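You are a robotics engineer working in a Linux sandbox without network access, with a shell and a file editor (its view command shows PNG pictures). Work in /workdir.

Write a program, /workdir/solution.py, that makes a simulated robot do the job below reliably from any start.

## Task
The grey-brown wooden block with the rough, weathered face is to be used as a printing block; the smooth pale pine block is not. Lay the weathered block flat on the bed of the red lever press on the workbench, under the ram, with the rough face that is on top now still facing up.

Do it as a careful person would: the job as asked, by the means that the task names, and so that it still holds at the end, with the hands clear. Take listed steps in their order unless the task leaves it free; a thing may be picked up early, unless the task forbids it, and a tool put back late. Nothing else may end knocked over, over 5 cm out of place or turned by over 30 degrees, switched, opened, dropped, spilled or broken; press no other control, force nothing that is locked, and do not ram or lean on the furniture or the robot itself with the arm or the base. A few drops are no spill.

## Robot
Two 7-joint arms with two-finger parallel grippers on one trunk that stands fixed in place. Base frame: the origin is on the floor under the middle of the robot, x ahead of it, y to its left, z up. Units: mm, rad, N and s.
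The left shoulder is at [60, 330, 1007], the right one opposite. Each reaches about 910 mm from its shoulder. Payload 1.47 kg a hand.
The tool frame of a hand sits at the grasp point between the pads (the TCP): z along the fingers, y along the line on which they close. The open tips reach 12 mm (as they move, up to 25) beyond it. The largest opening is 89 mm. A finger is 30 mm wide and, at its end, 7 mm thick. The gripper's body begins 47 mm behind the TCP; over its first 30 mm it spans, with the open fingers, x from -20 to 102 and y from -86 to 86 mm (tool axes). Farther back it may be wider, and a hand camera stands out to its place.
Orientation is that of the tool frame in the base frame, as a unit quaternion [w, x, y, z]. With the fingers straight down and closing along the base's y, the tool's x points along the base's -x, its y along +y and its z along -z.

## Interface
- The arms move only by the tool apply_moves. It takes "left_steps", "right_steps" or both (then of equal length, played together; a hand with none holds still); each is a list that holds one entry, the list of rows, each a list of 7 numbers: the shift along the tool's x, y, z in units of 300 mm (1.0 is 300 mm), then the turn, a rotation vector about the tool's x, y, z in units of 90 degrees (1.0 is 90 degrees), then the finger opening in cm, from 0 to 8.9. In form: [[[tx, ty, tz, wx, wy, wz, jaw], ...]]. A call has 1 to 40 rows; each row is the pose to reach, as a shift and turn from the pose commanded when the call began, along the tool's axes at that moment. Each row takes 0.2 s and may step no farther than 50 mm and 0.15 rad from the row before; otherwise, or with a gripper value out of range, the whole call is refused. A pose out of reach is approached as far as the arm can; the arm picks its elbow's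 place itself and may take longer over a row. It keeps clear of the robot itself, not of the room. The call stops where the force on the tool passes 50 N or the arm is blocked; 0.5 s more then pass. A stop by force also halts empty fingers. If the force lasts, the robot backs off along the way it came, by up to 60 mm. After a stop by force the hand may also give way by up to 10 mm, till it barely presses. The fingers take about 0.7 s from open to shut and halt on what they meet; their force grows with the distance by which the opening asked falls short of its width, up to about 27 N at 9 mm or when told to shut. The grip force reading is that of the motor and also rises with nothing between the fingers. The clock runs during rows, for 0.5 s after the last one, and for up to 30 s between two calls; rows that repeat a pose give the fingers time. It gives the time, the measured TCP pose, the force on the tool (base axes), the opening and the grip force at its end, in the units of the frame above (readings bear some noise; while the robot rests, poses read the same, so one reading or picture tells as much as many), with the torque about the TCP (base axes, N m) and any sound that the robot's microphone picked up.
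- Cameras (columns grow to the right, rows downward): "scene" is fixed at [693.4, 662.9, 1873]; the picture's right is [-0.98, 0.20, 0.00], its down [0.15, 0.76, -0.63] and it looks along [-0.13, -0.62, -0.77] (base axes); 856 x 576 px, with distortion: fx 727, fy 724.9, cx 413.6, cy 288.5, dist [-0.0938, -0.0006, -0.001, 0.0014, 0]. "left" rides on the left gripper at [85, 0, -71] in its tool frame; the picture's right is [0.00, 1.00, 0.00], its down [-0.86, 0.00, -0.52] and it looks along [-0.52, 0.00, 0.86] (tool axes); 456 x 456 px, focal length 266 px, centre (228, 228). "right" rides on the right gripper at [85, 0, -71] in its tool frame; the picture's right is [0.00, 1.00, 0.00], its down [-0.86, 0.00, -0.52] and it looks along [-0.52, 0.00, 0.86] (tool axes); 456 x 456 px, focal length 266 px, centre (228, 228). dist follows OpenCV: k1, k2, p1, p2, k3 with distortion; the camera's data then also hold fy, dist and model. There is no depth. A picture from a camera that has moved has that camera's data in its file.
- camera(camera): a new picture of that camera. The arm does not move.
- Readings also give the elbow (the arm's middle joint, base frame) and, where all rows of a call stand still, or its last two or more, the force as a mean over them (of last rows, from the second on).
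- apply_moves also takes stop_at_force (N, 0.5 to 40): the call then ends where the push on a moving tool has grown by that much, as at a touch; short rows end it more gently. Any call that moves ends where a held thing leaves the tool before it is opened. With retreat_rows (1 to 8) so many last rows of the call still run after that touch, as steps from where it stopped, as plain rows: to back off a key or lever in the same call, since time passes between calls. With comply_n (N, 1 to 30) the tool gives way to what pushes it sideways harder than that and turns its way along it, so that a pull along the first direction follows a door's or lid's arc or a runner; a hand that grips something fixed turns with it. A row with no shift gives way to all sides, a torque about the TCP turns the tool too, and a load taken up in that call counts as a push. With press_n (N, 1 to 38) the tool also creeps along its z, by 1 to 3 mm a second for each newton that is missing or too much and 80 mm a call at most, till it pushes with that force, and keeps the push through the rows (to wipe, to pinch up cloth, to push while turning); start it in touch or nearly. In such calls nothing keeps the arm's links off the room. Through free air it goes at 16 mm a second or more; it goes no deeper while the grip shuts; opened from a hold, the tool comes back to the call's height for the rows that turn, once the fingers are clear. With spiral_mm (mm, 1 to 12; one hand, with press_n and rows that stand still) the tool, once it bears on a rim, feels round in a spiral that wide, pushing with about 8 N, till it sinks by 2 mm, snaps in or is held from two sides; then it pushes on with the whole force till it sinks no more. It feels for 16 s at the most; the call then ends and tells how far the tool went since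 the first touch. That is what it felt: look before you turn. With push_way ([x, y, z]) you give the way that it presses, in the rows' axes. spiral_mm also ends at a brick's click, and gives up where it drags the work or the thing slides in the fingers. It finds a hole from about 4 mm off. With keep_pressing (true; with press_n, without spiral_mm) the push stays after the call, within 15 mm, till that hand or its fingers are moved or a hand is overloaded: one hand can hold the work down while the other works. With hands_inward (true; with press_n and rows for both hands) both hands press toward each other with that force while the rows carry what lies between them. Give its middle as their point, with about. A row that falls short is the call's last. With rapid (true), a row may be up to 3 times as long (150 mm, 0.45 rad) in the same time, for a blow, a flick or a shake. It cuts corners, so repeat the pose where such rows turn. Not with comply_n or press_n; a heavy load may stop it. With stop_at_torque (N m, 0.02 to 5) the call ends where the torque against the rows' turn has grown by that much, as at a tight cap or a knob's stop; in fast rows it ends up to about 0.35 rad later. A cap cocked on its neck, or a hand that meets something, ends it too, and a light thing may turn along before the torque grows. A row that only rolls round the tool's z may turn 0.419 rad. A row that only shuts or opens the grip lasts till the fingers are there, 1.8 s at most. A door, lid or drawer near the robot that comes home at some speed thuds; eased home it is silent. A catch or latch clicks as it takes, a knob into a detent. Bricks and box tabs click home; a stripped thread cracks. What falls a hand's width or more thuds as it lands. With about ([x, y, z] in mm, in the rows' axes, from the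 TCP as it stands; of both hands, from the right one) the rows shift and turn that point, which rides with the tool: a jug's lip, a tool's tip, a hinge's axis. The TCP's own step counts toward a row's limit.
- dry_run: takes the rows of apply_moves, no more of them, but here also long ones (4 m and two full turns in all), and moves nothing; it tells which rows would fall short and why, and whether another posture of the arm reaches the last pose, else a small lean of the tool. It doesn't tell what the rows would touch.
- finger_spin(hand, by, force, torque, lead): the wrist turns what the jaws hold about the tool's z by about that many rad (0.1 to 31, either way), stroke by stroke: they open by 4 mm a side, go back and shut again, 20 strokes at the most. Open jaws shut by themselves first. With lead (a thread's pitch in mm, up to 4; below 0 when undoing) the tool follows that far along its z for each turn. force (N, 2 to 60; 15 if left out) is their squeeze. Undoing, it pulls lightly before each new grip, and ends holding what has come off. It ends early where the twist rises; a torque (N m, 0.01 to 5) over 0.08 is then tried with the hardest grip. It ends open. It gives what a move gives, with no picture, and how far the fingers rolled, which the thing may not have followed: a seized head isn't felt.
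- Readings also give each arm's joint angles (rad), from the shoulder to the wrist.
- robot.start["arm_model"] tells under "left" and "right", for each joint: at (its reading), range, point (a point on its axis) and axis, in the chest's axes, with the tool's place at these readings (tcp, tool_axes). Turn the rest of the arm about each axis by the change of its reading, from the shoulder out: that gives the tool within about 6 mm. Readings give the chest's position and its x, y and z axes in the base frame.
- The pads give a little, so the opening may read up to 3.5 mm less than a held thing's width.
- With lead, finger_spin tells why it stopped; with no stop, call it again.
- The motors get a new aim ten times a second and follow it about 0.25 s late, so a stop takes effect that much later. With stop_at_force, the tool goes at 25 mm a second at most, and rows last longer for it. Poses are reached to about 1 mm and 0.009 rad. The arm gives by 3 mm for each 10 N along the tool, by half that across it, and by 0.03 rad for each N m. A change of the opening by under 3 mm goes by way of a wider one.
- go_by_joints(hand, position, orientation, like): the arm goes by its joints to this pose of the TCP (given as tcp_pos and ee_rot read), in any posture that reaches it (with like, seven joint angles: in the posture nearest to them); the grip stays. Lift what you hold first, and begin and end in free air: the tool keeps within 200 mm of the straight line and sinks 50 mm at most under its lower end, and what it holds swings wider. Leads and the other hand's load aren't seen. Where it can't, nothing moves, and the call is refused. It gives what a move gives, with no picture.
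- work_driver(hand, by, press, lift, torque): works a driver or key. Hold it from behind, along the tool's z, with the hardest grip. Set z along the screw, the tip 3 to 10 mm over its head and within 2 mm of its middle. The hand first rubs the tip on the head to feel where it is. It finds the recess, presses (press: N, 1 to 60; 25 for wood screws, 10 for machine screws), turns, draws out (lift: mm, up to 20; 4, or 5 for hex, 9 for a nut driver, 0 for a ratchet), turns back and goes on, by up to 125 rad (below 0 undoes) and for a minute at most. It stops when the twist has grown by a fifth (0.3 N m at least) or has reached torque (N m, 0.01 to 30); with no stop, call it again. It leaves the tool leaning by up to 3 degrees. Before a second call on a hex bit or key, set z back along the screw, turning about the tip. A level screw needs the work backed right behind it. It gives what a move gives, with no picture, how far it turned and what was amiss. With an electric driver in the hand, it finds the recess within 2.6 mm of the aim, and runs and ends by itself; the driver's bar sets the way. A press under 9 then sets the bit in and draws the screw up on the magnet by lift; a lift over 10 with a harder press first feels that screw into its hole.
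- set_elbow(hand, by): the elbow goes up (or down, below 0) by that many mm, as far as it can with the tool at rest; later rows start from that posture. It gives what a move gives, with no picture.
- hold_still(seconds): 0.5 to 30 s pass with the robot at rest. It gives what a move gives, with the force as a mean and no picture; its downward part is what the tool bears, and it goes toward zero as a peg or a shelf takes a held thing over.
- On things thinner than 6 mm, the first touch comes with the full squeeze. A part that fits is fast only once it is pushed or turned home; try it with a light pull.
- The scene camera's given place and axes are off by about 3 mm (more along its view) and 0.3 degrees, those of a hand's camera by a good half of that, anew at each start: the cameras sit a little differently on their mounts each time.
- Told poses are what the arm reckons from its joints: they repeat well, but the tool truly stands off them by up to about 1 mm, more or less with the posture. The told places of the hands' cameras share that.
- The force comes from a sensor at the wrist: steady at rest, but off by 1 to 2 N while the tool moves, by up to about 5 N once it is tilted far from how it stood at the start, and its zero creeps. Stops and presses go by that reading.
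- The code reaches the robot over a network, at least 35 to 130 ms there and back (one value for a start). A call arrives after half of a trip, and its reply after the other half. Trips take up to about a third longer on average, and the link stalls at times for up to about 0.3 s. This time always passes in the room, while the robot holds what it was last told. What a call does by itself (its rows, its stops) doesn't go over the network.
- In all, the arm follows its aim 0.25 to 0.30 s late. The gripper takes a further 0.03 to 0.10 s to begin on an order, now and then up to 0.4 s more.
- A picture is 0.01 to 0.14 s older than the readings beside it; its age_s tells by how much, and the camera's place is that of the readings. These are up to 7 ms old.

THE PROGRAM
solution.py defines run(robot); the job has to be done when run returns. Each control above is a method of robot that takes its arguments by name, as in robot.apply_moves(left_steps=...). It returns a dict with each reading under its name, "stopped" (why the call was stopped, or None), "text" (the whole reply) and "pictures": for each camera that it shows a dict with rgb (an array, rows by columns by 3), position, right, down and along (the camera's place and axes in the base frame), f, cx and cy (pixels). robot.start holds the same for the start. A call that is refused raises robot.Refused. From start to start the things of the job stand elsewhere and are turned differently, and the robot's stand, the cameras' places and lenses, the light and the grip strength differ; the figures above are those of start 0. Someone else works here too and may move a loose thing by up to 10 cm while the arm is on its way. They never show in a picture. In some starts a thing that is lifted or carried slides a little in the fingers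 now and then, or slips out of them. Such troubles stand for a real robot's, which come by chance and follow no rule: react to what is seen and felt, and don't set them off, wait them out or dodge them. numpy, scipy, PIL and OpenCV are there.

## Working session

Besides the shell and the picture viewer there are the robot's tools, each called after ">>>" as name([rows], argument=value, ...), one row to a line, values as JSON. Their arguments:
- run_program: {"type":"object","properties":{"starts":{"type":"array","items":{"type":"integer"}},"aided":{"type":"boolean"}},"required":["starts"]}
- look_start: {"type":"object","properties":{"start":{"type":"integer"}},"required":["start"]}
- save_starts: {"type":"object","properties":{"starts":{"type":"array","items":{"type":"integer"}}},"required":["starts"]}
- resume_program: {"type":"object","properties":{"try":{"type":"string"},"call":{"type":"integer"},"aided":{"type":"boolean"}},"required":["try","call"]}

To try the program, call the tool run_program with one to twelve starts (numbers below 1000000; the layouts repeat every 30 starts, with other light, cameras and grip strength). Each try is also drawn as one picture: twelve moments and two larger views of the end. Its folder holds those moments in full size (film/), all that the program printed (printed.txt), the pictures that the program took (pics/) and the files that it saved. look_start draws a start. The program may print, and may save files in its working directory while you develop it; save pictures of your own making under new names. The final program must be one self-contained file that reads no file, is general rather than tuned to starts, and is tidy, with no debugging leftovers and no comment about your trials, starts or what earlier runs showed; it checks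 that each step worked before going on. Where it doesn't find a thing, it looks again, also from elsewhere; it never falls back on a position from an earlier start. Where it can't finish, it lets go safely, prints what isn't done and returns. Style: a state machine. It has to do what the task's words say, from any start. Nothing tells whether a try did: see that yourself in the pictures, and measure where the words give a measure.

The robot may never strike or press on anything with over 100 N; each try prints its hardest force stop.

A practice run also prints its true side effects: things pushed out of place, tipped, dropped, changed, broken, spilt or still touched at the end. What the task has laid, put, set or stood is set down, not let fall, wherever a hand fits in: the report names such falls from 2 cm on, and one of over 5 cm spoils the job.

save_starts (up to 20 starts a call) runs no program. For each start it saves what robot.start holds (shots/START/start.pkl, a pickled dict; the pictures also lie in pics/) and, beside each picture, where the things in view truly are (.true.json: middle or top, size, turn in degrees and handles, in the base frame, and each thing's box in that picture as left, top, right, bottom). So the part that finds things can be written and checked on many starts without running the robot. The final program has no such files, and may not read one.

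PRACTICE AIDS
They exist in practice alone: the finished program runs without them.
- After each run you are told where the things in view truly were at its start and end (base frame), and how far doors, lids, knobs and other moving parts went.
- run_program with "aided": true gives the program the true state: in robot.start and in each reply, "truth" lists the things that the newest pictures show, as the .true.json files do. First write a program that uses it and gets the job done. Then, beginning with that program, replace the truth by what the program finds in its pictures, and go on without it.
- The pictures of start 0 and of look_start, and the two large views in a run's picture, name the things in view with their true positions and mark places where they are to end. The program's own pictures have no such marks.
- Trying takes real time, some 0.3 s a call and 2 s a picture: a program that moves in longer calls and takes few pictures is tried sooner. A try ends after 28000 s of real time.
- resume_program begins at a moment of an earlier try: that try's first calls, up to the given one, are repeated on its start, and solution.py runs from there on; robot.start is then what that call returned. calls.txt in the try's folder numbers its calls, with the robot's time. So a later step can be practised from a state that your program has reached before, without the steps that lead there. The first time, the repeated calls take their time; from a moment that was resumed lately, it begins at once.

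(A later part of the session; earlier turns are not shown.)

>>> run_program(starts=[38,39,41,42,44,45,46,47,48,49], aided=true)

```text
start 38: the program ran to its end; ended at 65 s after 37 calls; force stops 0; side effects: none; picture: runs/008_start38/film.png
truly, at the start (base frame, mm): weathered block middle [750.0, -178.0, 874.0], turned 139.0 degrees; arbor press bed top [720.0, 100.0, 890.0], turned -90.0 degrees; vice jaw middle [533.0, -450.0, 937.0], slid to 0.0 (shut 0.0, open 33.0); arbor press lever middle [719.0, 58.0, 1230.0], turned to -0.0 degrees (shut 0.0, open 80.0); vice handle middle [441.0, -450.0, 859.0], turned to 0.0 degrees (shut 0.0, open 1980.0); arbor press ram middle [720.0, 100.0, 1073.0], slid to -0.0 (shut 0.0, open 65.0); pine offcut middle [650.0, 232.0, 874.0], turned -180.0 degrees
truly, at the end (base frame, mm): weathered block middle [715.0, 101.0, 904.0], turned -180.0 degrees; arbor press bed top [720.0, 100.0, 890.0], turned -90.0 degrees; vice jaw middle [533.0, -450.0, 937.0], slid to 0.0 (shut 0.0, open 33.0); vice handle middle [441.0, -450.0, 859.0], turned to 0.0 degrees (shut 0.0, open 1980.0); steel block middle [620.0, -268.0, 890.0], turned 98.0 degrees; pine offcut middle [650.0, 232.0, 874.0], turned -180.0 degrees; arbor press ram middle [720.0, 100.0, 1073.0], slid to -0.0 (shut 0.0, open 65.0); eyelet press lever middle [704.0, 558.0, 1118.0], turned to -0.0 degrees (shut 0.0, open 70.0)
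truly, parts that move: vice jaw slides from 0 (shut) to 33 (open) mm: 0 at the start, 0 to 0 on the way, 0 at the end; arbor press lever turns from 0 (shut) to 80 (open) degrees: -0 at the start, -0 to -0 on the way, -0 at the end; vice handle turns from 0 (shut) to 1980 (open) degrees: 0 at the start, 0 to 0 on the way, 0 at the end; arbor press ram slides from 0 (shut) to 65 (open) mm: -0 at the start, -0 to -0 on the way, -0 at the end; bearing drawer slides from 0 (shut) to 336 (open) mm: 0 at the start, 0 to 0 on the way, 0 at the end; plumbing drawer slides from 0 (shut) to 336 (open) mm: 0 at the start, 0 to 0 on the way, 0 at the end; eyelet press lever turns from 0 (shut) to 70 (open) degrees: -0 at the start, -0 to -0 on the way, -0 at the end
Lay the block with the right hand.
Done: the weathered block lies flat on the bed, under the ram.

start 39: the program ran to its end; ended at 129 s after 73 calls; force stops 0; side effects: none; picture: runs/008_start39/film.png
truly, at the start (base frame, mm): weathered block middle [674.0, -63.0, 874.0], turned -112.0 degrees; arbor press bed top [820.0, 100.0, 890.0], turned -90.0 degrees
truly, at the end (base frame, mm): weathered block middle [817.0, 100.0, 904.0], turned -180.0 degrees; arbor press bed top [820.0, 100.0, 890.0], turned -90.0 degrees; vice handle middle [541.0, -450.0, 859.0], turned to 0.0 degrees (shut 0.0, open 1980.0); vice jaw middle [633.0, -450.0, 937.0], slid to 0.0 (shut 0.0, open 33.0)
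truly, parts that move: vice jaw slides from 0 (shut) to 33 (open) mm: 0 at the start, 0 to 0 on the way, 0 at the end; vice handle turns from 0 (shut) to 1980 (open) degrees: 0 at the start, 0 to 0 on the way, 0 at the end; arbor press lever turns from 0 (shut) to 80 (open) degrees: -0 at the start, -0 to -0 on the way, -0 at the end; arbor press ram slides from 0 (shut) to 65 (open) mm: -0 at the start, -0 to -0 on the way, -0 at the end; bearing drawer slides from 0 (shut) to 336 (open) mm: 0 at the start, 0 to 0 on the way, 0 at the end; plumbing drawer slides from 0 (shut) to 336 (open) mm: 0 at the start, 0 to 0 on the way, 0 at the end
Shift the block with the right hand.
The block has left the fingers.
Shift the block with the right hand.
The block did not come to rest at the expected height.
Lay the block with the left hand.
Done: the weathered block lies flat on the bed, under the ram.

start 41: the program ran to its end; ended at 98 s after 53 calls; force stops 0; side effects: none; picture: runs/008_start41/film.png
truly, at the start (base frame, mm): weathered block middle [661.0, -79.0, 874.0], turned 66.0 degrees; arbor press bed top [820.0, 100.0, 890.0], turned -90.0 degrees; arbor press ram middle [820.0, 100.0, 1073.0], slid to -0.0 (shut 0.0, open 65.0); vice handle middle [541.0, -450.0, 859.0], turned to 0.0 degrees (shut 0.0, open 1980.0); vice jaw middle [633.0, -450.0, 937.0], slid to 0.0 (shut 0.0, open 33.0)
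truly, at the end (base frame, mm): weathered block middle [816.0, 103.0, 904.0], turned 0.0 degrees; arbor press bed top [820.0, 100.0, 890.0], turned -90.0 degrees; vice handle middle [541.0, -450.0, 859.0], turned to 0.0 degrees (shut 0.0, open 1980.0); vice jaw middle [633.0, -450.0, 937.0], slid to 0.0 (shut 0.0, open 33.0)
truly, parts that move: arbor press ram slides from 0 (shut) to 65 (open) mm: -0 at the start, -0 to -0 on the way, -0 at the end; vice handle turns from 0 (shut) to 1980 (open) degrees: 0 at the start, 0 to 0 on the way, 0 at the end; vice jaw slides from 0 (shut) to 33 (open) mm: 0 at the start, 0 to 0 on the way, 0 at the end; arbor press lever turns from 0 (shut) to 80 (open) degrees: -0 at the start, -0 to -0 on the way, -0 at the end; bearing drawer slides from 0 (shut) to 336 (open) mm: 0 at the start, 0 to 0 on the way, 0 at the end; plumbing drawer slides from 0 (shut) to 336 (open) mm: 0 at the start, 0 to 0 on the way, 0 at the end
Shift the block with the right hand.
Lay the block with the left hand.
Done: the weathered block lies flat on the bed, under the ram.

start 42: the program ran to its end; ended at 50 s after 31 calls; force stops 0; side effects: none; picture: runs/008_start42/film.png
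truly, at the start (base frame, mm): weathered block middle [601.0, -27.0, 874.0], turned 12.0 degrees; arbor press bed top [720.0, 100.0, 890.0], turned -90.0 degrees; pine offcut middle [595.0, 280.0, 874.0], turned 180.0 degrees; steel block middle [565.0, -220.0, 890.0], turned 98.0 degrees; arbor press ram middle [720.0, 100.0, 1073.0], slid to -0.0 (shut 0.0, open 65.0); arbor press lever middle [719.0, 58.0, 1230.0], turned to -0.0 degrees (shut 0.0, open 80.0); vice jaw middle [533.0, -450.0, 937.0], slid to 0.0 (shut 0.0, open 33.0); vice handle middle [441.0, -450.0, 859.0], turned to 0.0 degrees (shut 0.0, open 1980.0)
truly, at the end (base frame, mm): weathered block middle [718.0, 101.0, 904.0], turned 0.0 degrees; arbor press bed top [720.0, 100.0, 890.0], turned -90.0 degrees; vice jaw middle [533.0, -450.0, 937.0], slid to 0.0 (shut 0.0, open 33.0); vice handle middle [441.0, -450.0, 859.0], turned to 0.0 degrees (shut 0.0, open 1980.0); steel block middle [565.0, -220.0, 890.0], turned 98.0 degrees; pine offcut middle [595.0, 280.0, 874.0], turned 180.0 degrees; arbor press ram middle [720.0, 100.0, 1073.0], slid to -0.0 (shut 0.0, open 65.0); eyelet press lever middle [705.0, 558.0, 1118.0], turned to -0.0 degrees (shut 0.0, open 70.0)
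truly, parts that move: arbor press ram slides from 0 (shut) to 65 (open) mm: -0 at the start, -0 to -0 on the way, -0 at the end; arbor press lever turns from 0 (shut) to 80 (open) degrees: -0 at the start, -0 to -0 on the way, -0 at the end; vice jaw slides from 0 (shut) to 33 (open) mm: 0 at the start, 0 to 0 on the way, 0 at the end; vice handle turns from 0 (shut) to 1980 (open) degrees: 0 at the start, 0 to 0 on the way, 0 at the end; eyelet press lever turns from 0 (shut) to 70 (open) degrees: -0 at the start, -0 to -0 on the way, -0 at the end; bearing drawer slides from 0 (shut) to 336 (open) mm: 0 at the start, 0 to 0 on the way, 0 at the end; plumbing drawer slides from 0 (shut) to 336 (open) mm: 0 at the start, 0 to 0 on the way, 0 at the end
Lay the block with the right hand.
Done: the weathered block lies flat on the bed, under the ram.

start 44: the program ran to its end; ended at 56 s after 32 calls; force stops 0; side effects: none; picture: runs/008_start44/film.png
truly, at the start (base frame, mm): weathered block middle [691.0, -62.0, 874.0], turned -22.0 degrees; arbor press bed top [720.0, 100.0, 890.0], turned -90.0 degrees; arbor press ram middle [720.0, 100.0, 1073.0], slid to -0.0 (shut 0.0, open 65.0); arbor press lever middle [719.0, 58.0, 1230.0], turned to -0.0 degrees (shut 0.0, open 80.0); pine offcut middle [780.0, 280.0, 874.0], turned 180.0 degrees; vice jaw middle [533.0, -450.0, 937.0], slid to 0.0 (shut 0.0, open 33.0)
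truly, at the end (base frame, mm): weathered block middle [716.0, 99.0, 904.0], turned 0.0 degrees; arbor press bed top [720.0, 100.0, 890.0], turned -90.0 degrees; vice jaw middle [533.0, -450.0, 937.0], slid to 0.0 (shut 0.0, open 33.0); vice handle middle [441.0, -450.0, 859.0], turned to 0.0 degrees (shut 0.0, open 1980.0); arbor press ram middle [720.0, 100.0, 1073.0], slid to -0.0 (shut 0.0, open 65.0); eyelet press lever middle [705.0, 558.0, 1118.0], turned to -0.0 degrees (shut 0.0, open 70.0)
truly, parts that move: arbor press ram slides from 0 (shut) to 65 (open) mm: -0 at the start, -0 to -0 on the way, -0 at the end; arbor press lever turns from 0 (shut) to 80 (open) degrees: -0 at the start, -0 to -0 on the way, -0 at the end; vice jaw slides from 0 (shut) to 33 (open) mm: 0 at the start, 0 to 0 on the way, 0 at the end; vice handle turns from 0 (shut) to 1980 (open) degrees: 0 at the start, 0 to 0 on the way, 0 at the end; eyelet press lever turns from 0 (shut) to 70 (open) degrees: -0 at the start, -0 to -0 on the way, -0 at the end; bearing drawer slides from 0 (shut) to 336 (open) mm: 0 at the start, 0 to 0 on the way, 0 at the end; plumbing drawer slides from 0 (shut) to 336 (open) mm: 0 at the start, 0 to 0 on the way, 0 at the end
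Lay the block with the right hand.
Done: the weathered block lies flat on the bed, under the ram.

start 45: the program ran to its end; ended at 92 s after 53 calls; force stops 0; side effects: none; picture: runs/008_start45/film.png
truly, at the start (base frame, mm): weathered block middle [623.0, -184.0, 874.0], turned -140.0 degrees; arbor press bed top [770.0, 100.0, 890.0], turned -90.0 degrees; arbor press ram middle [770.0, 100.0, 1073.0], slid to -0.0 (shut 0.0, open 65.0); arbor press lever middle [769.0, 58.0, 1230.0], turned to -0.0 degrees (shut 0.0, open 80.0); vice jaw middle [583.0, -450.0, 937.0], slid to 0.0 (shut 0.0, open 33.0); vice handle middle [491.0, -450.0, 859.0], turned to 0.0 degrees (shut 0.0, open 1980.0)
truly, at the end (base frame, mm): weathered block middle [765.0, 101.0, 904.0], turned -180.0 degrees; arbor press bed top [770.0, 100.0, 890.0], turned -90.0 degrees; vice jaw middle [583.0, -450.0, 937.0], slid to 0.0 (shut 0.0, open 33.0); vice handle middle [491.0, -450.0, 859.0], turned to 0.0 degrees (shut 0.0, open 1980.0)
truly, parts that move: arbor press ram slides from 0 (shut) to 65 (open) mm: -0 at the start, -0 to -0 on the way, -0 at the end; arbor press lever turns from 0 (shut) to 80 (open) degrees: -0 at the start, -0 to -0 on the way, -0 at the end; vice jaw slides from 0 (shut) to 33 (open) mm: 0 at the start, 0 to 0 on the way, 0 at the end; vice handle turns from 0 (shut) to 1980 (open) degrees: 0 at the start, 0 to 0 on the way, 0 at the end; bearing drawer slides from 0 (shut) to 336 (open) mm: 0 at the start, 0 to 0 on the way, 0 at the end; brush drawer slides from 0 (shut) to 336 (open) mm: 0 at the start, 0 to 0 on the way, 0 at the end; plumbing drawer slides from 0 (shut) to 336 (open) mm: 0 at the start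, 0 to 0 on the way, 0 at the end
Shift the block with the right hand.
Lay the block with the right hand.
Done: the weathered block lies flat on the bed, under the ram.

start 46: the program ran to its end; ended at 90 s after 53 calls; force stops 0; side effects: none; picture: runs/008_start46/film.png
truly, at the start (base frame, mm): weathered block middle [639.0, -17.0, 874.0], turned -74.0 degrees; arbor press bed top [720.0, 150.0, 890.0], turned -90.0 degrees; steel block middle [620.0, -205.0, 890.0], turned 98.0 degrees; vice jaw middle [533.0, -400.0, 937.0], slid to 0.0 (shut 0.0, open 33.0); arbor press lever middle [719.0, 108.0, 1230.0], turned to -0.0 degrees (shut 0.0, open 80.0); arbor press ram middle [720.0, 150.0, 1073.0], slid to -0.0 (shut 0.0, open 65.0); vice handle middle [441.0, -400.0, 859.0], turned to 0.0 degrees (shut 0.0, open 1980.0); pine offcut middle [650.0, 295.0, 874.0], turned 180.0 degrees
truly, at the end (base frame, mm): weathered block middle [720.0, 150.0, 904.0], turned 0.0 degrees; arbor press bed top [720.0, 150.0, 890.0], turned -90.0 degrees; vice jaw middle [533.0, -400.0, 937.0], slid to 0.0 (shut 0.0, open 33.0); vice handle middle [441.0, -400.0, 859.0], turned to 0.0 degrees (shut 0.0, open 1980.0); steel block middle [620.0, -205.0, 890.0], turned 98.0 degrees; arbor press ram middle [720.0, 150.0, 1073.0], slid to -0.0 (shut 0.0, open 65.0); pine offcut middle [650.0, 295.0, 874.0], turned 180.0 degrees; arbor press lever middle [719.0, 108.0, 1230.0], turned to -0.0 degrees (shut 0.0, open 80.0)
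truly, parts that move: vice jaw slides from 0 (shut) to 33 (open) mm: 0 at the start, 0 to 0 on the way, 0 at the end; arbor press lever turns from 0 (shut) to 80 (open) degrees: -0 at the start, -0 to -0 on the way, -0 at the end; arbor press ram slides from 0 (shut) to 65 (open) mm: -0 at the start, -0 to -0 on the way, -0 at the end; vice handle turns from 0 (shut) to 1980 (open) degrees: 0 at the start, 0 to 0 on the way, 0 at the end; bearing drawer slides from 0 (shut) to 336 (open) mm: 0 at the start, 0 to 0 on the way, 0 at the end; plumbing drawer slides from 0 (shut) to 336 (open) mm: 0 at the start, 0 to 0 on the way, 0 at the end
Shift the block with the right hand.
Lay the block with the left hand.
Done: the weathered block lies flat on the bed, under the ram.

start 47: the program ran to its end; ended at 107 s after 71 calls; force stops 0; side effects: none; picture: runs/008_start47/film.png
truly, at the start (base frame, mm): weathered block middle [613.0, -88.0, 874.0], turned -41.0 degrees; arbor press bed top [720.0, 150.0, 890.0], turned -90.0 degrees; arbor press lever middle [719.0, 108.0, 1230.0], turned to -0.0 degrees (shut 0.0, open 80.0); vice jaw middle [533.0, -400.0, 937.0], slid to 0.0 (shut 0.0, open 33.0); arbor press ram middle [720.0, 150.0, 1073.0], slid to -0.0 (shut 0.0, open 65.0); vice handle middle [441.0, -400.0, 859.0], turned to 0.0 degrees (shut 0.0, open 1980.0)
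truly, at the end (base frame, mm): weathered block middle [718.0, 148.0, 904.0], turned 0.0 degrees; arbor press bed top [720.0, 150.0, 890.0], turned -90.0 degrees; vice jaw middle [533.0, -400.0, 937.0], slid to 0.0 (shut 0.0, open 33.0); vice handle middle [441.0, -400.0, 859.0], turned to 0.0 degrees (shut 0.0, open 1980.0); arbor press ram middle [720.0, 150.0, 1073.0], slid to -0.0 (shut 0.0, open 65.0); arbor press lever middle [719.0, 108.0, 1230.0], turned to -0.0 degrees (shut 0.0, open 80.0)
truly, parts that move: arbor press lever turns from 0 (shut) to 80 (open) degrees: -0 at the start, -0 to -0 on the way, -0 at the end; vice jaw slides from 0 (shut) to 33 (open) mm: 0 at the start, 0 to 0 on the way, 0 at the end; arbor press ram slides from 0 (shut) to 65 (open) mm: -0 at the start, -0 to -0 on the way, -0 at the end; vice handle turns from 0 (shut) to 1980 (open) degrees: 0 at the start, 0 to 0 on the way, 0 at the end; bearing drawer slides from 0 (shut) to 336 (open) mm: 0 at the start, 0 to 0 on the way, 0 at the end; plumbing drawer slides from 0 (shut) to 336 (open) mm: 0 at the start, 0 to 0 on the way, 0 at the end
Lay the block with the right hand.
The block has left the fingers.
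Lay the block with the left hand.
The block has left the fingers.
Lay the block with the left hand.
Done: the weathered block lies flat on the bed, under the ram.

start 48: the program ran to its end; ended at 96 s after 53 calls; force stops 0; side effects: none; picture: runs/008_start48/film.png
truly, at the start (base frame, mm): weathered block middle [663.0, -40.0, 874.0], turned 110.0 degrees; arbor press bed top [770.0, 100.0, 890.0], turned -90.0 degrees; arbor press lever middle [769.0, 58.0, 1230.0], turned to -0.0 degrees (shut 0.0, open 80.0); arbor press ram middle [770.0, 100.0, 1073.0], slid to -0.0 (shut 0.0, open 65.0); vice jaw middle [583.0, -450.0, 937.0], slid to 0.0 (shut 0.0, open 33.0)
truly, at the end (base frame, mm): weathered block middle [763.0, 100.0, 904.0], turned 180.0 degrees; arbor press bed top [770.0, 100.0, 890.0], turned -90.0 degrees; vice jaw middle [583.0, -450.0, 937.0], slid to 0.0 (shut 0.0, open 33.0); vice handle middle [491.0, -450.0, 859.0], turned to 0.0 degrees (shut 0.0, open 1980.0)
truly, parts that move: arbor press lever turns from 0 (shut) to 80 (open) degrees: -0 at the start, -0 to -0 on the way, -0 at the end; arbor press ram slides from 0 (shut) to 65 (open) mm: -0 at the start, -0 to -0 on the way, -0 at the end; vice jaw slides from 0 (shut) to 33 (open) mm: 0 at the start, 0 to 0 on the way, 0 at the end; vice handle turns from 0 (shut) to 1980 (open) degrees: 0 at the start, 0 to 0 on the way, 0 at the end; bearing drawer slides from 0 (shut) to 336 (open) mm: 0 at the start, 0 to 0 on the way, 0 at the end; plumbing drawer slides from 0 (shut) to 336 (open) mm: 0 at the start, 0 to 0 on the way, 0 at the end
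Shift the block with the right hand.
Lay the block with the right hand.
Done: the weathered block lies flat on the bed, under the ram.

start 49: the program ran to its end; ended at 99 s after 53 calls; force stops 0; side effects: none; picture: runs/008_start49/film.png
truly, at the start (base frame, mm): weathered block middle [742.0, -273.0, 874.0], turned 38.0 degrees; arbor press bed top [770.0, 50.0, 890.0], turned -90.0 degrees; steel block middle [622.0, -270.0, 890.0], turned 98.0 degrees; vice jaw middle [583.0, -500.0, 937.0], slid to 0.0 (shut 0.0, open 33.0); vice handle middle [491.0, -500.0, 859.0], turned to 0.0 degrees (shut 0.0, open 1980.0); pine offcut middle [652.0, 230.0, 874.0], turned -180.0 degrees; arbor press ram middle [770.0, 50.0, 1073.0], slid to -0.0 (shut 0.0, open 65.0); arbor press lever middle [769.0, 8.0, 1230.0], turned to -0.0 degrees (shut 0.0, open 80.0)
truly, at the end (base frame, mm): weathered block middle [766.0, 50.0, 904.0], turned -180.0 degrees; arbor press bed top [770.0, 50.0, 890.0], turned -90.0 degrees; vice jaw middle [583.0, -500.0, 937.0], slid to 0.0 (shut 0.0, open 33.0); steel block middle [622.0, -270.0, 890.0], turned 98.0 degrees; vice handle middle [491.0, -500.0, 859.0], turned to 0.0 degrees (shut 0.0, open 1980.0); pine offcut middle [652.0, 230.0, 874.0], turned -180.0 degrees
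truly, parts that move: vice jaw slides from 0 (shut) to 33 (open) mm: 0 at the start, 0 to 0 on the way, 0 at the end; vice handle turns from 0 (shut) to 1980 (open) degrees: 0 at the start, 0 to 0 on the way, 0 at the end; arbor press ram slides from 0 (shut) to 65 (open) mm: -0 at the start, -0 to -0 on the way, -0 at the end; arbor press lever turns from 0 (shut) to 80 (open) degrees: -0 at the start, -0 to -0 on the way, -0 at the end; bearing drawer slides from 0 (shut) to 336 (open) mm: 0 at the start, 0 to 0 on the way, 0 at the end; brush drawer slides from 0 (shut) to 336 (open) mm: 0 at the start, 0 to 0 on the way, 0 at the end; plumbing drawer slides from 0 (shut) to 336 (open) mm: 0 at the start, 0 to 0 on the way, 0 at the end
Shift the block with the right hand.
Lay the block with the right hand.
Done: the weathered block lies flat on the bed, under the ram.
```

```bash
cd /workdir; grep -E "slid|carry|grip|draw" runs/008*/detail.txt | cut -c6-200
```

```text
008_start38/detail.txt:      slid 38.1 579 101 902 -0 -0 0 [ 2.2  0.1 -3.8] tilt 5 58.0 27.5 [-0.6 -0.1 -0.4]
008_start38/detail.txt:      slid 39.6 579 100 916 0 -10 0 [ 1.6  0.3 -4.3] tilt 5 58.0 27.8 [-0.5 -0.1 -0.9]
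008_start38/detail.txt:      slid 42.0 697 101 916 -0 -10 0 [ 2.4  0.4 -3.6] tilt 5 58.0 27.8 [-0.6  0.  -0.7]
008_start38/detail.txt:      slid 45.1 713 101 898 0 -0 0 [ 2.4  0.3 -4.2] tilt 5 58.0 27.8 [-0.3  0.1  0.8]
008_start39/detail.txt:      slid 26.0 673 -62 903 -112 0 0 [  2.8   5.2 -42.7] tilt 0 42.0 0.0 [-0.3  0.3  0. ]
008_start39/detail.txt:  26 carry 673 -62 927 -112 0 gap 42.0 F [-0.3  0.3  0. ]  | true 677 -66 874 -122 t0
008_start39/detail.txt:      slid 54.9 675 -65 902 -121 -0 0 [ 1.6 -0.3 -5. ] tilt 0 58.0 22.6 [ 0.  -0.3 -0.7]
008_start39/detail.txt:      slid 59.5 694 -38 902 -180 0 0 [  1.3  -0.4 -11.2] tilt 1 58.0 22.5 [ 0.   0.  -0.6]
008_start39/detail.txt:      slid 60.7 693 -38 880 -180 0 0 [  1.3  -0.5 -11.2] tilt 1 58.0 22.8 [-0.3  0.1 -0.6]
008_start47/detail.txt:      slid 27.1 581 148 902 0 -0 0 [  3.1 -29.  -34.7] tilt 6 42.1 0.1 [-1.  -0.5 -0.4]
008_start47/detail.txt:  27 carry 547 148 931 0 35 gap 42.1 F [-1.  -0.5 -0.4]  | true 584 119 881 -12 t6
008_start47/detail.txt:      slid 54.1 585 118 903 -13 -8 0 [ -3.9  -1.1 -35.8] tilt 6 42.1 0.0 [ 0.6 -0.3 -0.1]
008_start47/detail.txt:  54 carry 539 128 926 -13 38 gap 42.1 F [ 0.6 -0.3 -0.1]  | true 584 117 881 -13 t6
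008_start47/detail.txt:      slid 78.8 585 115 901 -14 -7 0 [ 1.   0.9 -2.7] tilt 6 58.0 28.1 [ 0.7 -0.2 -0.9]
008_start47/detail.txt:      slid 80.6 581 149 902 -0 0 0 [ 0.6  0.5 -2.8] tilt 2 58.0 28.4 [ 0.6 -0.3 -1. ]
008_start47/detail.txt:      slid 82.2 581 150 916 -0 -10 0 [ 1.5  0.1 -3. ] tilt 8 58.0 28.6 [ 0.9 -0.2 -0.8]
008_start47/detail.txt:      slid 85.2 701 150 917 0 -10 0 [ 0.7  0.4 -3. ] tilt 8 58.0 28.4 [ 0.6  0.  -0.9]
008_start47/detail.txt:      slid 88.3 717 147 897 -0 -0 0 [ 0.1  0.5 -3.1] tilt 2 58.0 27.8 [ 0.4  0.2 -0.7]
```

```bash
cd /workdir && ls && wc -l src/*.py && cat build.py && cat src/a_head.py src/b_robot.py
```

```text
build.py
c1.py
c2.py
data.py
dev.py
k1.py
m1.py
m2.py
m3.py
o1.txt
o2.txt
offplan.py
ov.py
p1.py
pics
runs
shots
show.py
solution.py
src
start0
v1.py
v2.py
v3.py
v4.py
v5.py
v6.py
v7.py
vt.py
  174 src/a_head.py
  224 src/b_robot.py
  337 src/c_vision.py
  324 src/d_plan.py
  212 src/e_run.py
   18 src/t1.py
   35 src/t2.py
   48 src/z_dev.py
 1372 total
import sys
parts=['a_head','b_robot','c_vision','d_plan','e_run']+sys.argv[1:]
open('solution.py','w').write('\n\n\n'.join(open(f'src/{p}.py').read().strip('\n') for p in parts)+'\n')
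"""Lay the weathered block on the bed of the red lever press, under the ram.

The head of the press leaves no room for a hand from above, so the block is held near one end
by a leaning hand and brought in level from the front. A block that cannot be taken like that
where it lies is first shifted to a better spot on the bench.

Units are mm and rad, in the base frame.
A "place" of a thing is (x, y, z, yaw, pitch, roll), taken at the middle of its underside.
A "pose" of a tool is (x, y, z, yaw, lean). Its fingers close along a level line; they point
straight down at lean 0, and ahead along the yaw, camera underneath, at a positive lean.
"""
import functools
import itertools
from collections import Counter, namedtuple
from dataclasses import dataclass, replace
from enum import Enum, auto

import cv2
import numpy as np
from scipy.optimize import linprog
from scipy.spatial.transform import Rotation

DEG = np.pi / 180
SIDE = {"left": 1, "right": -1}

# ---------------------------------------------------------------------------------------------
# Shapes of the things, as boxes (low corner, high corner) in each thing's own frame
# ---------------------------------------------------------------------------------------------
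BENCH_Z = 860.0
BED_HEIGHT = 30.0
LENGTH, WIDTH, THICKNESS = 120.0, 58.0, 28.0
BLOCK = ((-LENGTH / 2, -WIDTH / 2, 0), (LENGTH / 2, WIDTH / 2, THICKNESS))
STEEL = ((-70, -12.5, 0), (70, 12.5, 60))

# The press has its origin on the bench under the ram, with x toward its column.
PLATE = ((-84, -84, 0), (132, 84, 14))
BED = ((-50, -60, 14), (50, 60, BED_HEIGHT))
BOLTS = [((x - 9, y - 9, 14), (x + 9, y + 9, 21)) for x in (-72, 120) for y in (-71, 71)]
COLUMN = ((66, -26, 14), (118, 26, 242))
HEAD = ((-31, -28, 182), (68, 28, 244))
RAM = [((-16, -16, 114), (16, 16, 126)), ((-10, -10, 126), (10, 10, 326))]
LEVER = [((9, -56, 196), (43, -28, 230)), ((0, -50, 230), (32, -34, 320)),
         ((-16, -50, 320), (17, -34, 410)), ((-40, -56, 400), (8, -28, 520))]
PRESS_FOOT = [PLATE, BED, *BOLTS]
PRESS_FRAME = [COLUMN, HEAD, *RAM, *LEVER]

VICE = [((-50, -75, 0), (95, 75, 16)), ((-150, -42, 0), (80, 42, 90)),
        ((-105, -62, 55), (30, 62, 130)), ((-245, -15, -30), (-150, 15, 65))]


def turn(yaw, pitch=0.0, roll=0.0):
    """Rotation matrices for (arrays of) yaw, pitch and roll."""
    angles = np.stack(np.broadcast_arrays(yaw, pitch, roll), -1)
    (cy, cp, cr), (sy, sp, sr) = (np.moveaxis(f(angles), -1, 0) for f in (np.cos, np.sin))
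    entries = [cy * cp, cy * sp * sr - sy * cr, cy * sp * cr + sy * sr,
               sy * cp, sy * sp * sr + cy * cr, sy * sp * cr - cy * sr,
               -sp, cp * sr, cp * cr]
    return np.stack(entries, -1).reshape(angles.shape[:-1] + (3, 3))


def tool_axes(pose):
    return turn(pose[..., 3], np.pi - pose[..., 4])


def flat_place(x, y, yaw, z=BENCH_Z):
    return np.array([x, y, z, yaw, 0.0, 0.0])


def to_base(place, points):
    return np.asarray(points, float) @ turn(*place[3:]).T + place[:3]


def at_places(places, points):
    """Points of a thing's frame in the base frame, for each place."""
    return points @ np.swapaxes(turn(*places[:, 3:].T), 1, 2) + places[:, None, :3]


def to_local(place, points):
    return (np.asarray(points, float) - place[:3]) @ turn(*place[3:])


def moved(pose, ahead=0.0, up=0.0, aside=0.0):
    """A pose or place shifted along its own yaw, upward and to its left."""
    result = np.array(pose, float)
    result[:3] += turn(pose[3]) @ (ahead, aside, up)
    return result


def nearest_angle(angle, near, period=2 * np.pi):
    return angle + period * np.round((near - angle) / period)


def facing(place, yaw):
    """The same place of a block, described from the end that suits this yaw best."""
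    result = np.array(place, float)
    result[3] = nearest_angle(place[3], yaw, np.pi)
    result[4:] *= np.sign(np.cos(result[3] - place[3]))
    return result


def close_to(a, b, distance, angle):
    """Whether two places of a block agree, seen from above."""
    return np.linalg.norm(a[:2] - b[:2]) < distance and abs(facing(a, b[3])[3] - b[3]) < angle


def box_points(box, spacing):
    """A grid of points that fills a box."""
    ticks = [np.linspace(a, b, int(np.ceil((b - a) / spacing)) + 1) for a, b in zip(*box)]
    return np.stack(np.meshgrid(*ticks, indexing="ij"), -1).reshape(-1, 3)


def placed(place, boxes):
    return [] if place is None else [(place, box) for box in boxes]


class Solids:
    """Placed boxes, for tests of distance and of sight."""

    def __init__(self, placed_boxes):
        axes = [turn(*place[3:]) for place, _ in placed_boxes]
        middles = [to_base(place, np.mean(box, 0)) for place, box in placed_boxes]
        self.axes = np.stack(axes, -1).reshape(3, -1).T.astype(np.float32)
        self.middle = np.stack([m @ a for m, a in zip(middles, axes)], -1)[..., None]
        self.half = np.stack([np.ptp(box, axis=0) / 2 for _, box in placed_boxes], -1)[..., None]
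        self.middle, self.half = np.float32(self.middle), np.float32(self.half)

    def _local(self, points):
        """Coordinates indexed by axis, box and point."""
        flat = np.float32(points).reshape(-1, 3)
        return (self.axes @ flat.T).reshape(3, -1, len(flat)) - self.middle

    def distance(self, points):
        """From each point to the nearest box; negative inside one."""
        excess = np.abs(self._local(points)) - self.half
        gap = np.sqrt((np.maximum(excess, 0) ** 2).sum(0)) + np.minimum(excess.max(0), 0)
        return gap.min(0).reshape(np.shape(points)[:-1])

    def hide(self, eye, points):
        """Whether a box stands between the eye and each point."""
        start = self._local(eye)
        step = 1 / (self._local(points) - start + np.float32(1e-4))
        a, b = (-self.half - start) * step, (self.half - start) * step
        enter, leave = np.minimum(a, b).max(0), np.maximum(a, b).min(0)
        hit = (enter < leave) & (enter > 0) & (enter < 0.99)
        return hit.any(0).reshape(np.shape(points)[:-1])


@dataclass
class World:
    """Places of the things as last seen (None: not seen), and the x of the bench's front edge."""
    press: np.ndarray = None
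    block: np.ndarray = None
    steel: np.ndarray = None
    pine: np.ndarray = None
    vice: np.ndarray = None
    edge: float = None
    bumps: tuple = ()  # poses that the hand could not reach because it met something

    def obstacles(self, margin=0.0):
        """All but the weathered block, grown by a margin; the press's foot only sideways."""
        things = [(self.press, PRESS_FOOT, 0.0), (self.press, PRESS_FRAME, margin),
                  (self.steel, [STEEL], margin), (self.pine, [BLOCK], margin),
                  (self.vice, VICE, margin)]
        return Solids([(place, box + np.outer((-1, 1), (margin, margin, above)))
                       for place, boxes, above in things if place is not None for box in boxes])

    def goal(self):
        """The block's place under the ram, a hair short so that it stays off the column."""
        return moved(self.press, ahead=-2.0, up=BED_HEIGHT)

    def block_is_under_ram(self):
        goal = self.goal()
        flat = abs(self.block[2] - goal[2]) < 1 and not self.block[4:].any()
        return flat and close_to(self.block, goal, 9, 10 * DEG)
# ---------------------------------------------------------------------------------------------
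# The robot's shape and its moves
# ---------------------------------------------------------------------------------------------
OPEN = 89.0
FAST, STEADY, GUARDED, SLOW = 40.0, 18.0, 5.0, 2.0  # mm a row
TURN_RADIUS = 330.0  # mm of travel that one rad of turning counts for


def fingertip(jaw):
    """How far the tips reach beyond the TCP; they swing forward as they close."""
    return np.sqrt(55.0 ** 2 - (jaw / 2 - 8.9) ** 2) - 30.0


def finger_drop(jaw, lean):
    """How far the lowest corner of the fingers lies under the TCP."""
    return fingertip(jaw) * np.cos(lean) + 15.0 * abs(np.sin(lean))


@functools.cache
def hand_balls(jaw):
    """The hand as balls (x, y, z, radius) in the tool frame."""
    y, tip = jaw / 2, fingertip(jaw)
    finger = [(((-15, y, tip - 42), (15, y + 7, tip)), 15, 0),
              (((-6, y + 8, tip - 46), (6, y + 8, tip - 14)), 12, 6),
              (((0, y + 14, tip - 56), (0, y + 14, tip - 56)), 1, 10),
              (((0, y + 24, tip - 66), (0, y + 24, tip - 66)), 1, 10),
              (((0, y + 33, tip - 77), (0, y + 33, tip - 77)), 1, 10),
              (((0, 58, -78), (0, 58, -78)), 1, 11),
              (((0, 46, -150), (0, 46, -150)), 1, 16)]
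    body = [(((0, -30, -67), (0, 30, -67)), 20, 22),
            (((-12, -27, -120), (12, 27, -95)), 27, 26),
            (((0, 0, -255), (0, 0, -150)), 27, 44),
            (((-59, -17, -118), (-42, 17, -82)), 18, 0),  # box on the back of the gripper
            (((91, 0, -81), (91, 0, -81)), 1, 21),        # camera
            (((62, 0, -102), (62, 0, -102)), 1, 14)]      # its stalk

    def balls(parts):
        return np.array([(*point, radius) for box, spacing, radius in parts
                         for point in box_points(box, spacing)])

    return np.vstack([balls(finger), balls(finger) * (1, -1, 1, 1), balls(body)])


def riding(poses, points):
    """Points of the tool frame in the base frame, for each pose."""
    return points @ np.swapaxes(tool_axes(poses), -1, -2) + poses[..., None, :3]


def travel(a, b):
    return max(np.linalg.norm(b[:3] - a[:3]), TURN_RADIUS * np.linalg.norm(b[3:] - a[3:]))


def steps(path, size, dwell=0):
    """Poses at most this far apart along a path, without its first; each corner is repeated."""
    poses = []
    for a, b in zip(path, path[1:]):
        poses += [*np.linspace(a, b, int(travel(a, b) / size) + 2)[1:], *[b] * dwell]
    return np.array(poses)


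class Chain:
    """An arm's kinematics, to foresee the postures that it takes along a path."""

    def __init__(self, start, hand):
        model = start["arm_model"][hand]
        chest, origin = np.array(start["chest axes"]), np.array(start["chest position"])
        self.side = SIDE[hand]
        self.rest = np.array(model["at"])
        self.points = np.array(model["point"] + [model["tcp"]]) @ chest + origin
        self.axes = np.array(model["axis"]) @ chest
        self.tool = (np.array(model["tool_axes"]) @ chest).T
        self.low, self.high = (np.array(model["range"]) + (0.04, -0.04)).T
        self.low[3] = 0.7  # the elbow is never quite stretched
        self.shoulder = self.points[0]

    def heading(self, point):
        return np.arctan2(point[1] - self.shoulder[1], point[0] - self.shoulder[0])

    def may_reach(self, poses):
        """A quick test that only rules out what is plainly too far."""
        wrist = poses[..., :3] - 247 * tool_axes(poses)[..., 2]
        return np.linalg.norm(wrist - self.shoulder, axis=-1) < 718

    def forward(self, joints):
        """For rows of joint angles: the joints' points and the TCP, their axes, the tool axes."""
        angles = (joints - self.rest)[..., None] * self.axes
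        turns = Rotation.from_rotvec(angles.reshape(-1, 3)).as_matrix().reshape(-1, 7, 3, 3)
        for i in range(1, 7):
            turns[:, i] = turns[:, i - 1] @ turns[:, i]
        links = np.einsum("njab,jb->nja", turns, np.diff(self.points, axis=0))
        points = self.shoulder + np.cumsum(np.concatenate([0 * links[:, :1], links], 1), 1)
        return points, np.einsum("njab,jb->nja", turns, self.axes), turns[:, 6] @ self.tool

    def _step(self, joints, position, orientation):
        """The least change of the joints toward a pose, and the error before it."""
        (points,), (axes,), (tool,) = self.forward(joints[None])
        spin = orientation @ tool.T
        error = np.r_[(position - points[7]) / 300, (spin - spin.T)[(2, 0, 1), (1, 2, 0)] / 2]
        jacobian = np.vstack([np.cross(axes, points[7] - points[:7]).T / 300, axes.T])
        for _ in range(2):
            change = jacobian.T @ np.linalg.solve(jacobian @ jacobian.T + 1e-4 * np.eye(6), error)
            stuck = ((joints <= self.low) & (change < 0)) | ((joints >= self.high) & (change > 0))
            if not stuck.any():
                break
            jacobian[:, stuck] = 0
        return change / max(1.0, np.abs(change).max() / 0.15), np.linalg.norm(error)

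    def follow(self, joints, poses):
        """The joint angles at each of these poses, or None if the arm falls short."""
        postures = []
        for position, orientation in zip(poses[:, :3], tool_axes(poses)):
            for _ in range(6):
                change, error = self._step(joints, position, orientation)
                joints = np.clip(joints + change, self.low, self.high)
                if error < 0.006:
                    break
            else:
                return None
            postures.append(joints)
        return np.array(postures)

    def forearm(self, postures):
        """Middles of balls, about 50 mm in radius, that cover the wrist, forearm and elbow."""
        points, axes, _ = self.forward(postures)
        wrist, back, bulge = points[:, 4], self.side * axes[:, 4], self.side * axes[:, 5]
        balls = [wrist + along * back + out * bulge for along, out in
                 ((0, -20), (0, 55), (50, 60), (100, 45), (160, 0), (210, 0), (260, 0))]
        balls.append(wrist + 310 * back + 70 * self.side * axes[:, 3])
        return np.stack(balls + [points[:, 3]], 1)


class Arm:
    """One arm of the robot. Both arms share the dict of the newest readings."""

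    def __init__(self, robot, hand, readings):
        self.robot, self.hand, self.readings = robot, hand, readings
        self.chain = Chain(robot.start, hand)
        self.jaw = OPEN
        self.home = np.array([340, 300 * SIDE[hand], 1170, 20 * DEG * SIDE[hand], 0])
        postures = self.chain.follow(self.joints, steps([self.pose, self.home], FAST))
        self.home_joints = self.joints if postures is None else postures[-1]

    def read(self, name):
        return np.array(self.readings[f"{self.hand}_{name}"], float)

    @property
    def axes(self):
        return Rotation.from_quat(np.roll(self.read("ee_rot"), -1)).as_matrix()

    @property
    def joints(self):
        return self.read("joint angles")

    @property
    def pose(self):
        """The measured pose, with the yaw counted on as the last joint is wound."""
        axes = self.axes
        yaw = np.arctan2(-axes[0, 1], axes[1, 1])
        lean = np.arctan2(axes[:, 2] @ turn(yaw)[:, 0], -axes[2, 2])
        wound = SIDE[self.hand] * (np.pi + self.joints[6])
        return np.r_[self.read("tcp_pos"), nearest_angle(yaw, wound), lean]

    def parts(self):
        """Placed boxes that cover the hand and the forearm as they stand now."""
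        pose, y = self.pose, self.read("finger_gap") / 2
        tip = fingertip(2 * y)
        finger = [((-16, y, tip - 46), (16, y + 15, tip + 1)),
                  ((-16, y + 2, tip - 90), (16, y + 45, tip - 46))]
        hand = [*finger, *(np.multiply(box, (1, -1, 1)) for box in finger),
                ((-23, -55, -90), (23, 55, -43)), ((-50, -55, -255), (44, 55, -70)),
                ((44, -21, -110), (112, 21, -60))]
        tool = np.r_[pose[:4], np.pi - pose[4], 0]
        forearm = self.chain.forearm(self.joints[None])[0]
        return ([(tool, box) for box in hand]
                + [(np.r_[middle, 0, 0, 0], ((-45,) * 3, (45,) * 3)) for middle in forearm])

    def _rows(self, poses):
        shifts = (poses[:, :3] - self.read("tcp_pos")) @ self.axes / 300
        turns = Rotation.from_matrix(self.axes.T @ tool_axes(poses)).as_rotvec() / (np.pi / 2)
        rows = np.column_stack([shifts, turns, np.full(len(poses), self.jaw / 10)])
        return {f"{self.hand}_steps": [rows.tolist()]}

    def _play(self, poses, **options):
        for part in np.array_split(poses, -(-len(poses) // 40)):
            self.readings.update(self.robot.apply_moves(**self._rows(part), **options))
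            if self.readings["stopped"]:
                return False
        return True

    def move(self, path, speed, **options):
        """Go through the poses of a path; tell whether the tool got to its end."""
        poses = steps([self.pose, *path], speed, dwell=1)[:-1]
        return self._play(poses, **options) and travel(self.pose, path[-1]) < 12

    def touch_down(self, pose, force):
        """Sink toward a pose until a touch; tell whether it came at about that height."""
        over = moved(pose, up=8)
        if self.pose[2] < over[2] + 3 or self.move([over], GUARDED, stop_at_force=force):
            self.move([moved(pose, up=-14)], SLOW, stop_at_force=force)
        return abs(self.pose[2] - pose[2]) < 7

    def set_jaw(self, jaw):
        self.jaw = jaw
        self._play(np.array([self.pose] * 3))

    def can_go(self, path):
        """Ask the robot itself whether it can follow a path."""
        path = [self.pose, *path]
        size = max(60.0, sum(map(travel, path, path[1:])) / (40 - len(path)))
        return "fall short" not in self.robot.dry_run(**self._rows(steps(path, size)))["text"]

    def raise_elbow(self):
        """At home, bring the arm back to its easy posture if the elbow has sunk."""
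        if self.read("elbow")[2] < self.chain.shoulder[2] + 200:
            quaternion = np.roll(Rotation.from_matrix(tool_axes(self.home)).as_quat(), 1)
            try:
                reply = self.robot.go_by_joints(
                    hand=self.hand, position=self.home[:3].tolist(),
                    orientation=quaternion.tolist(), like=self.chain.rest.tolist())
            except self.robot.Refused:
                reply = self.robot.set_elbow(hand=self.hand, by=100)
            self.readings.update(reply)
```

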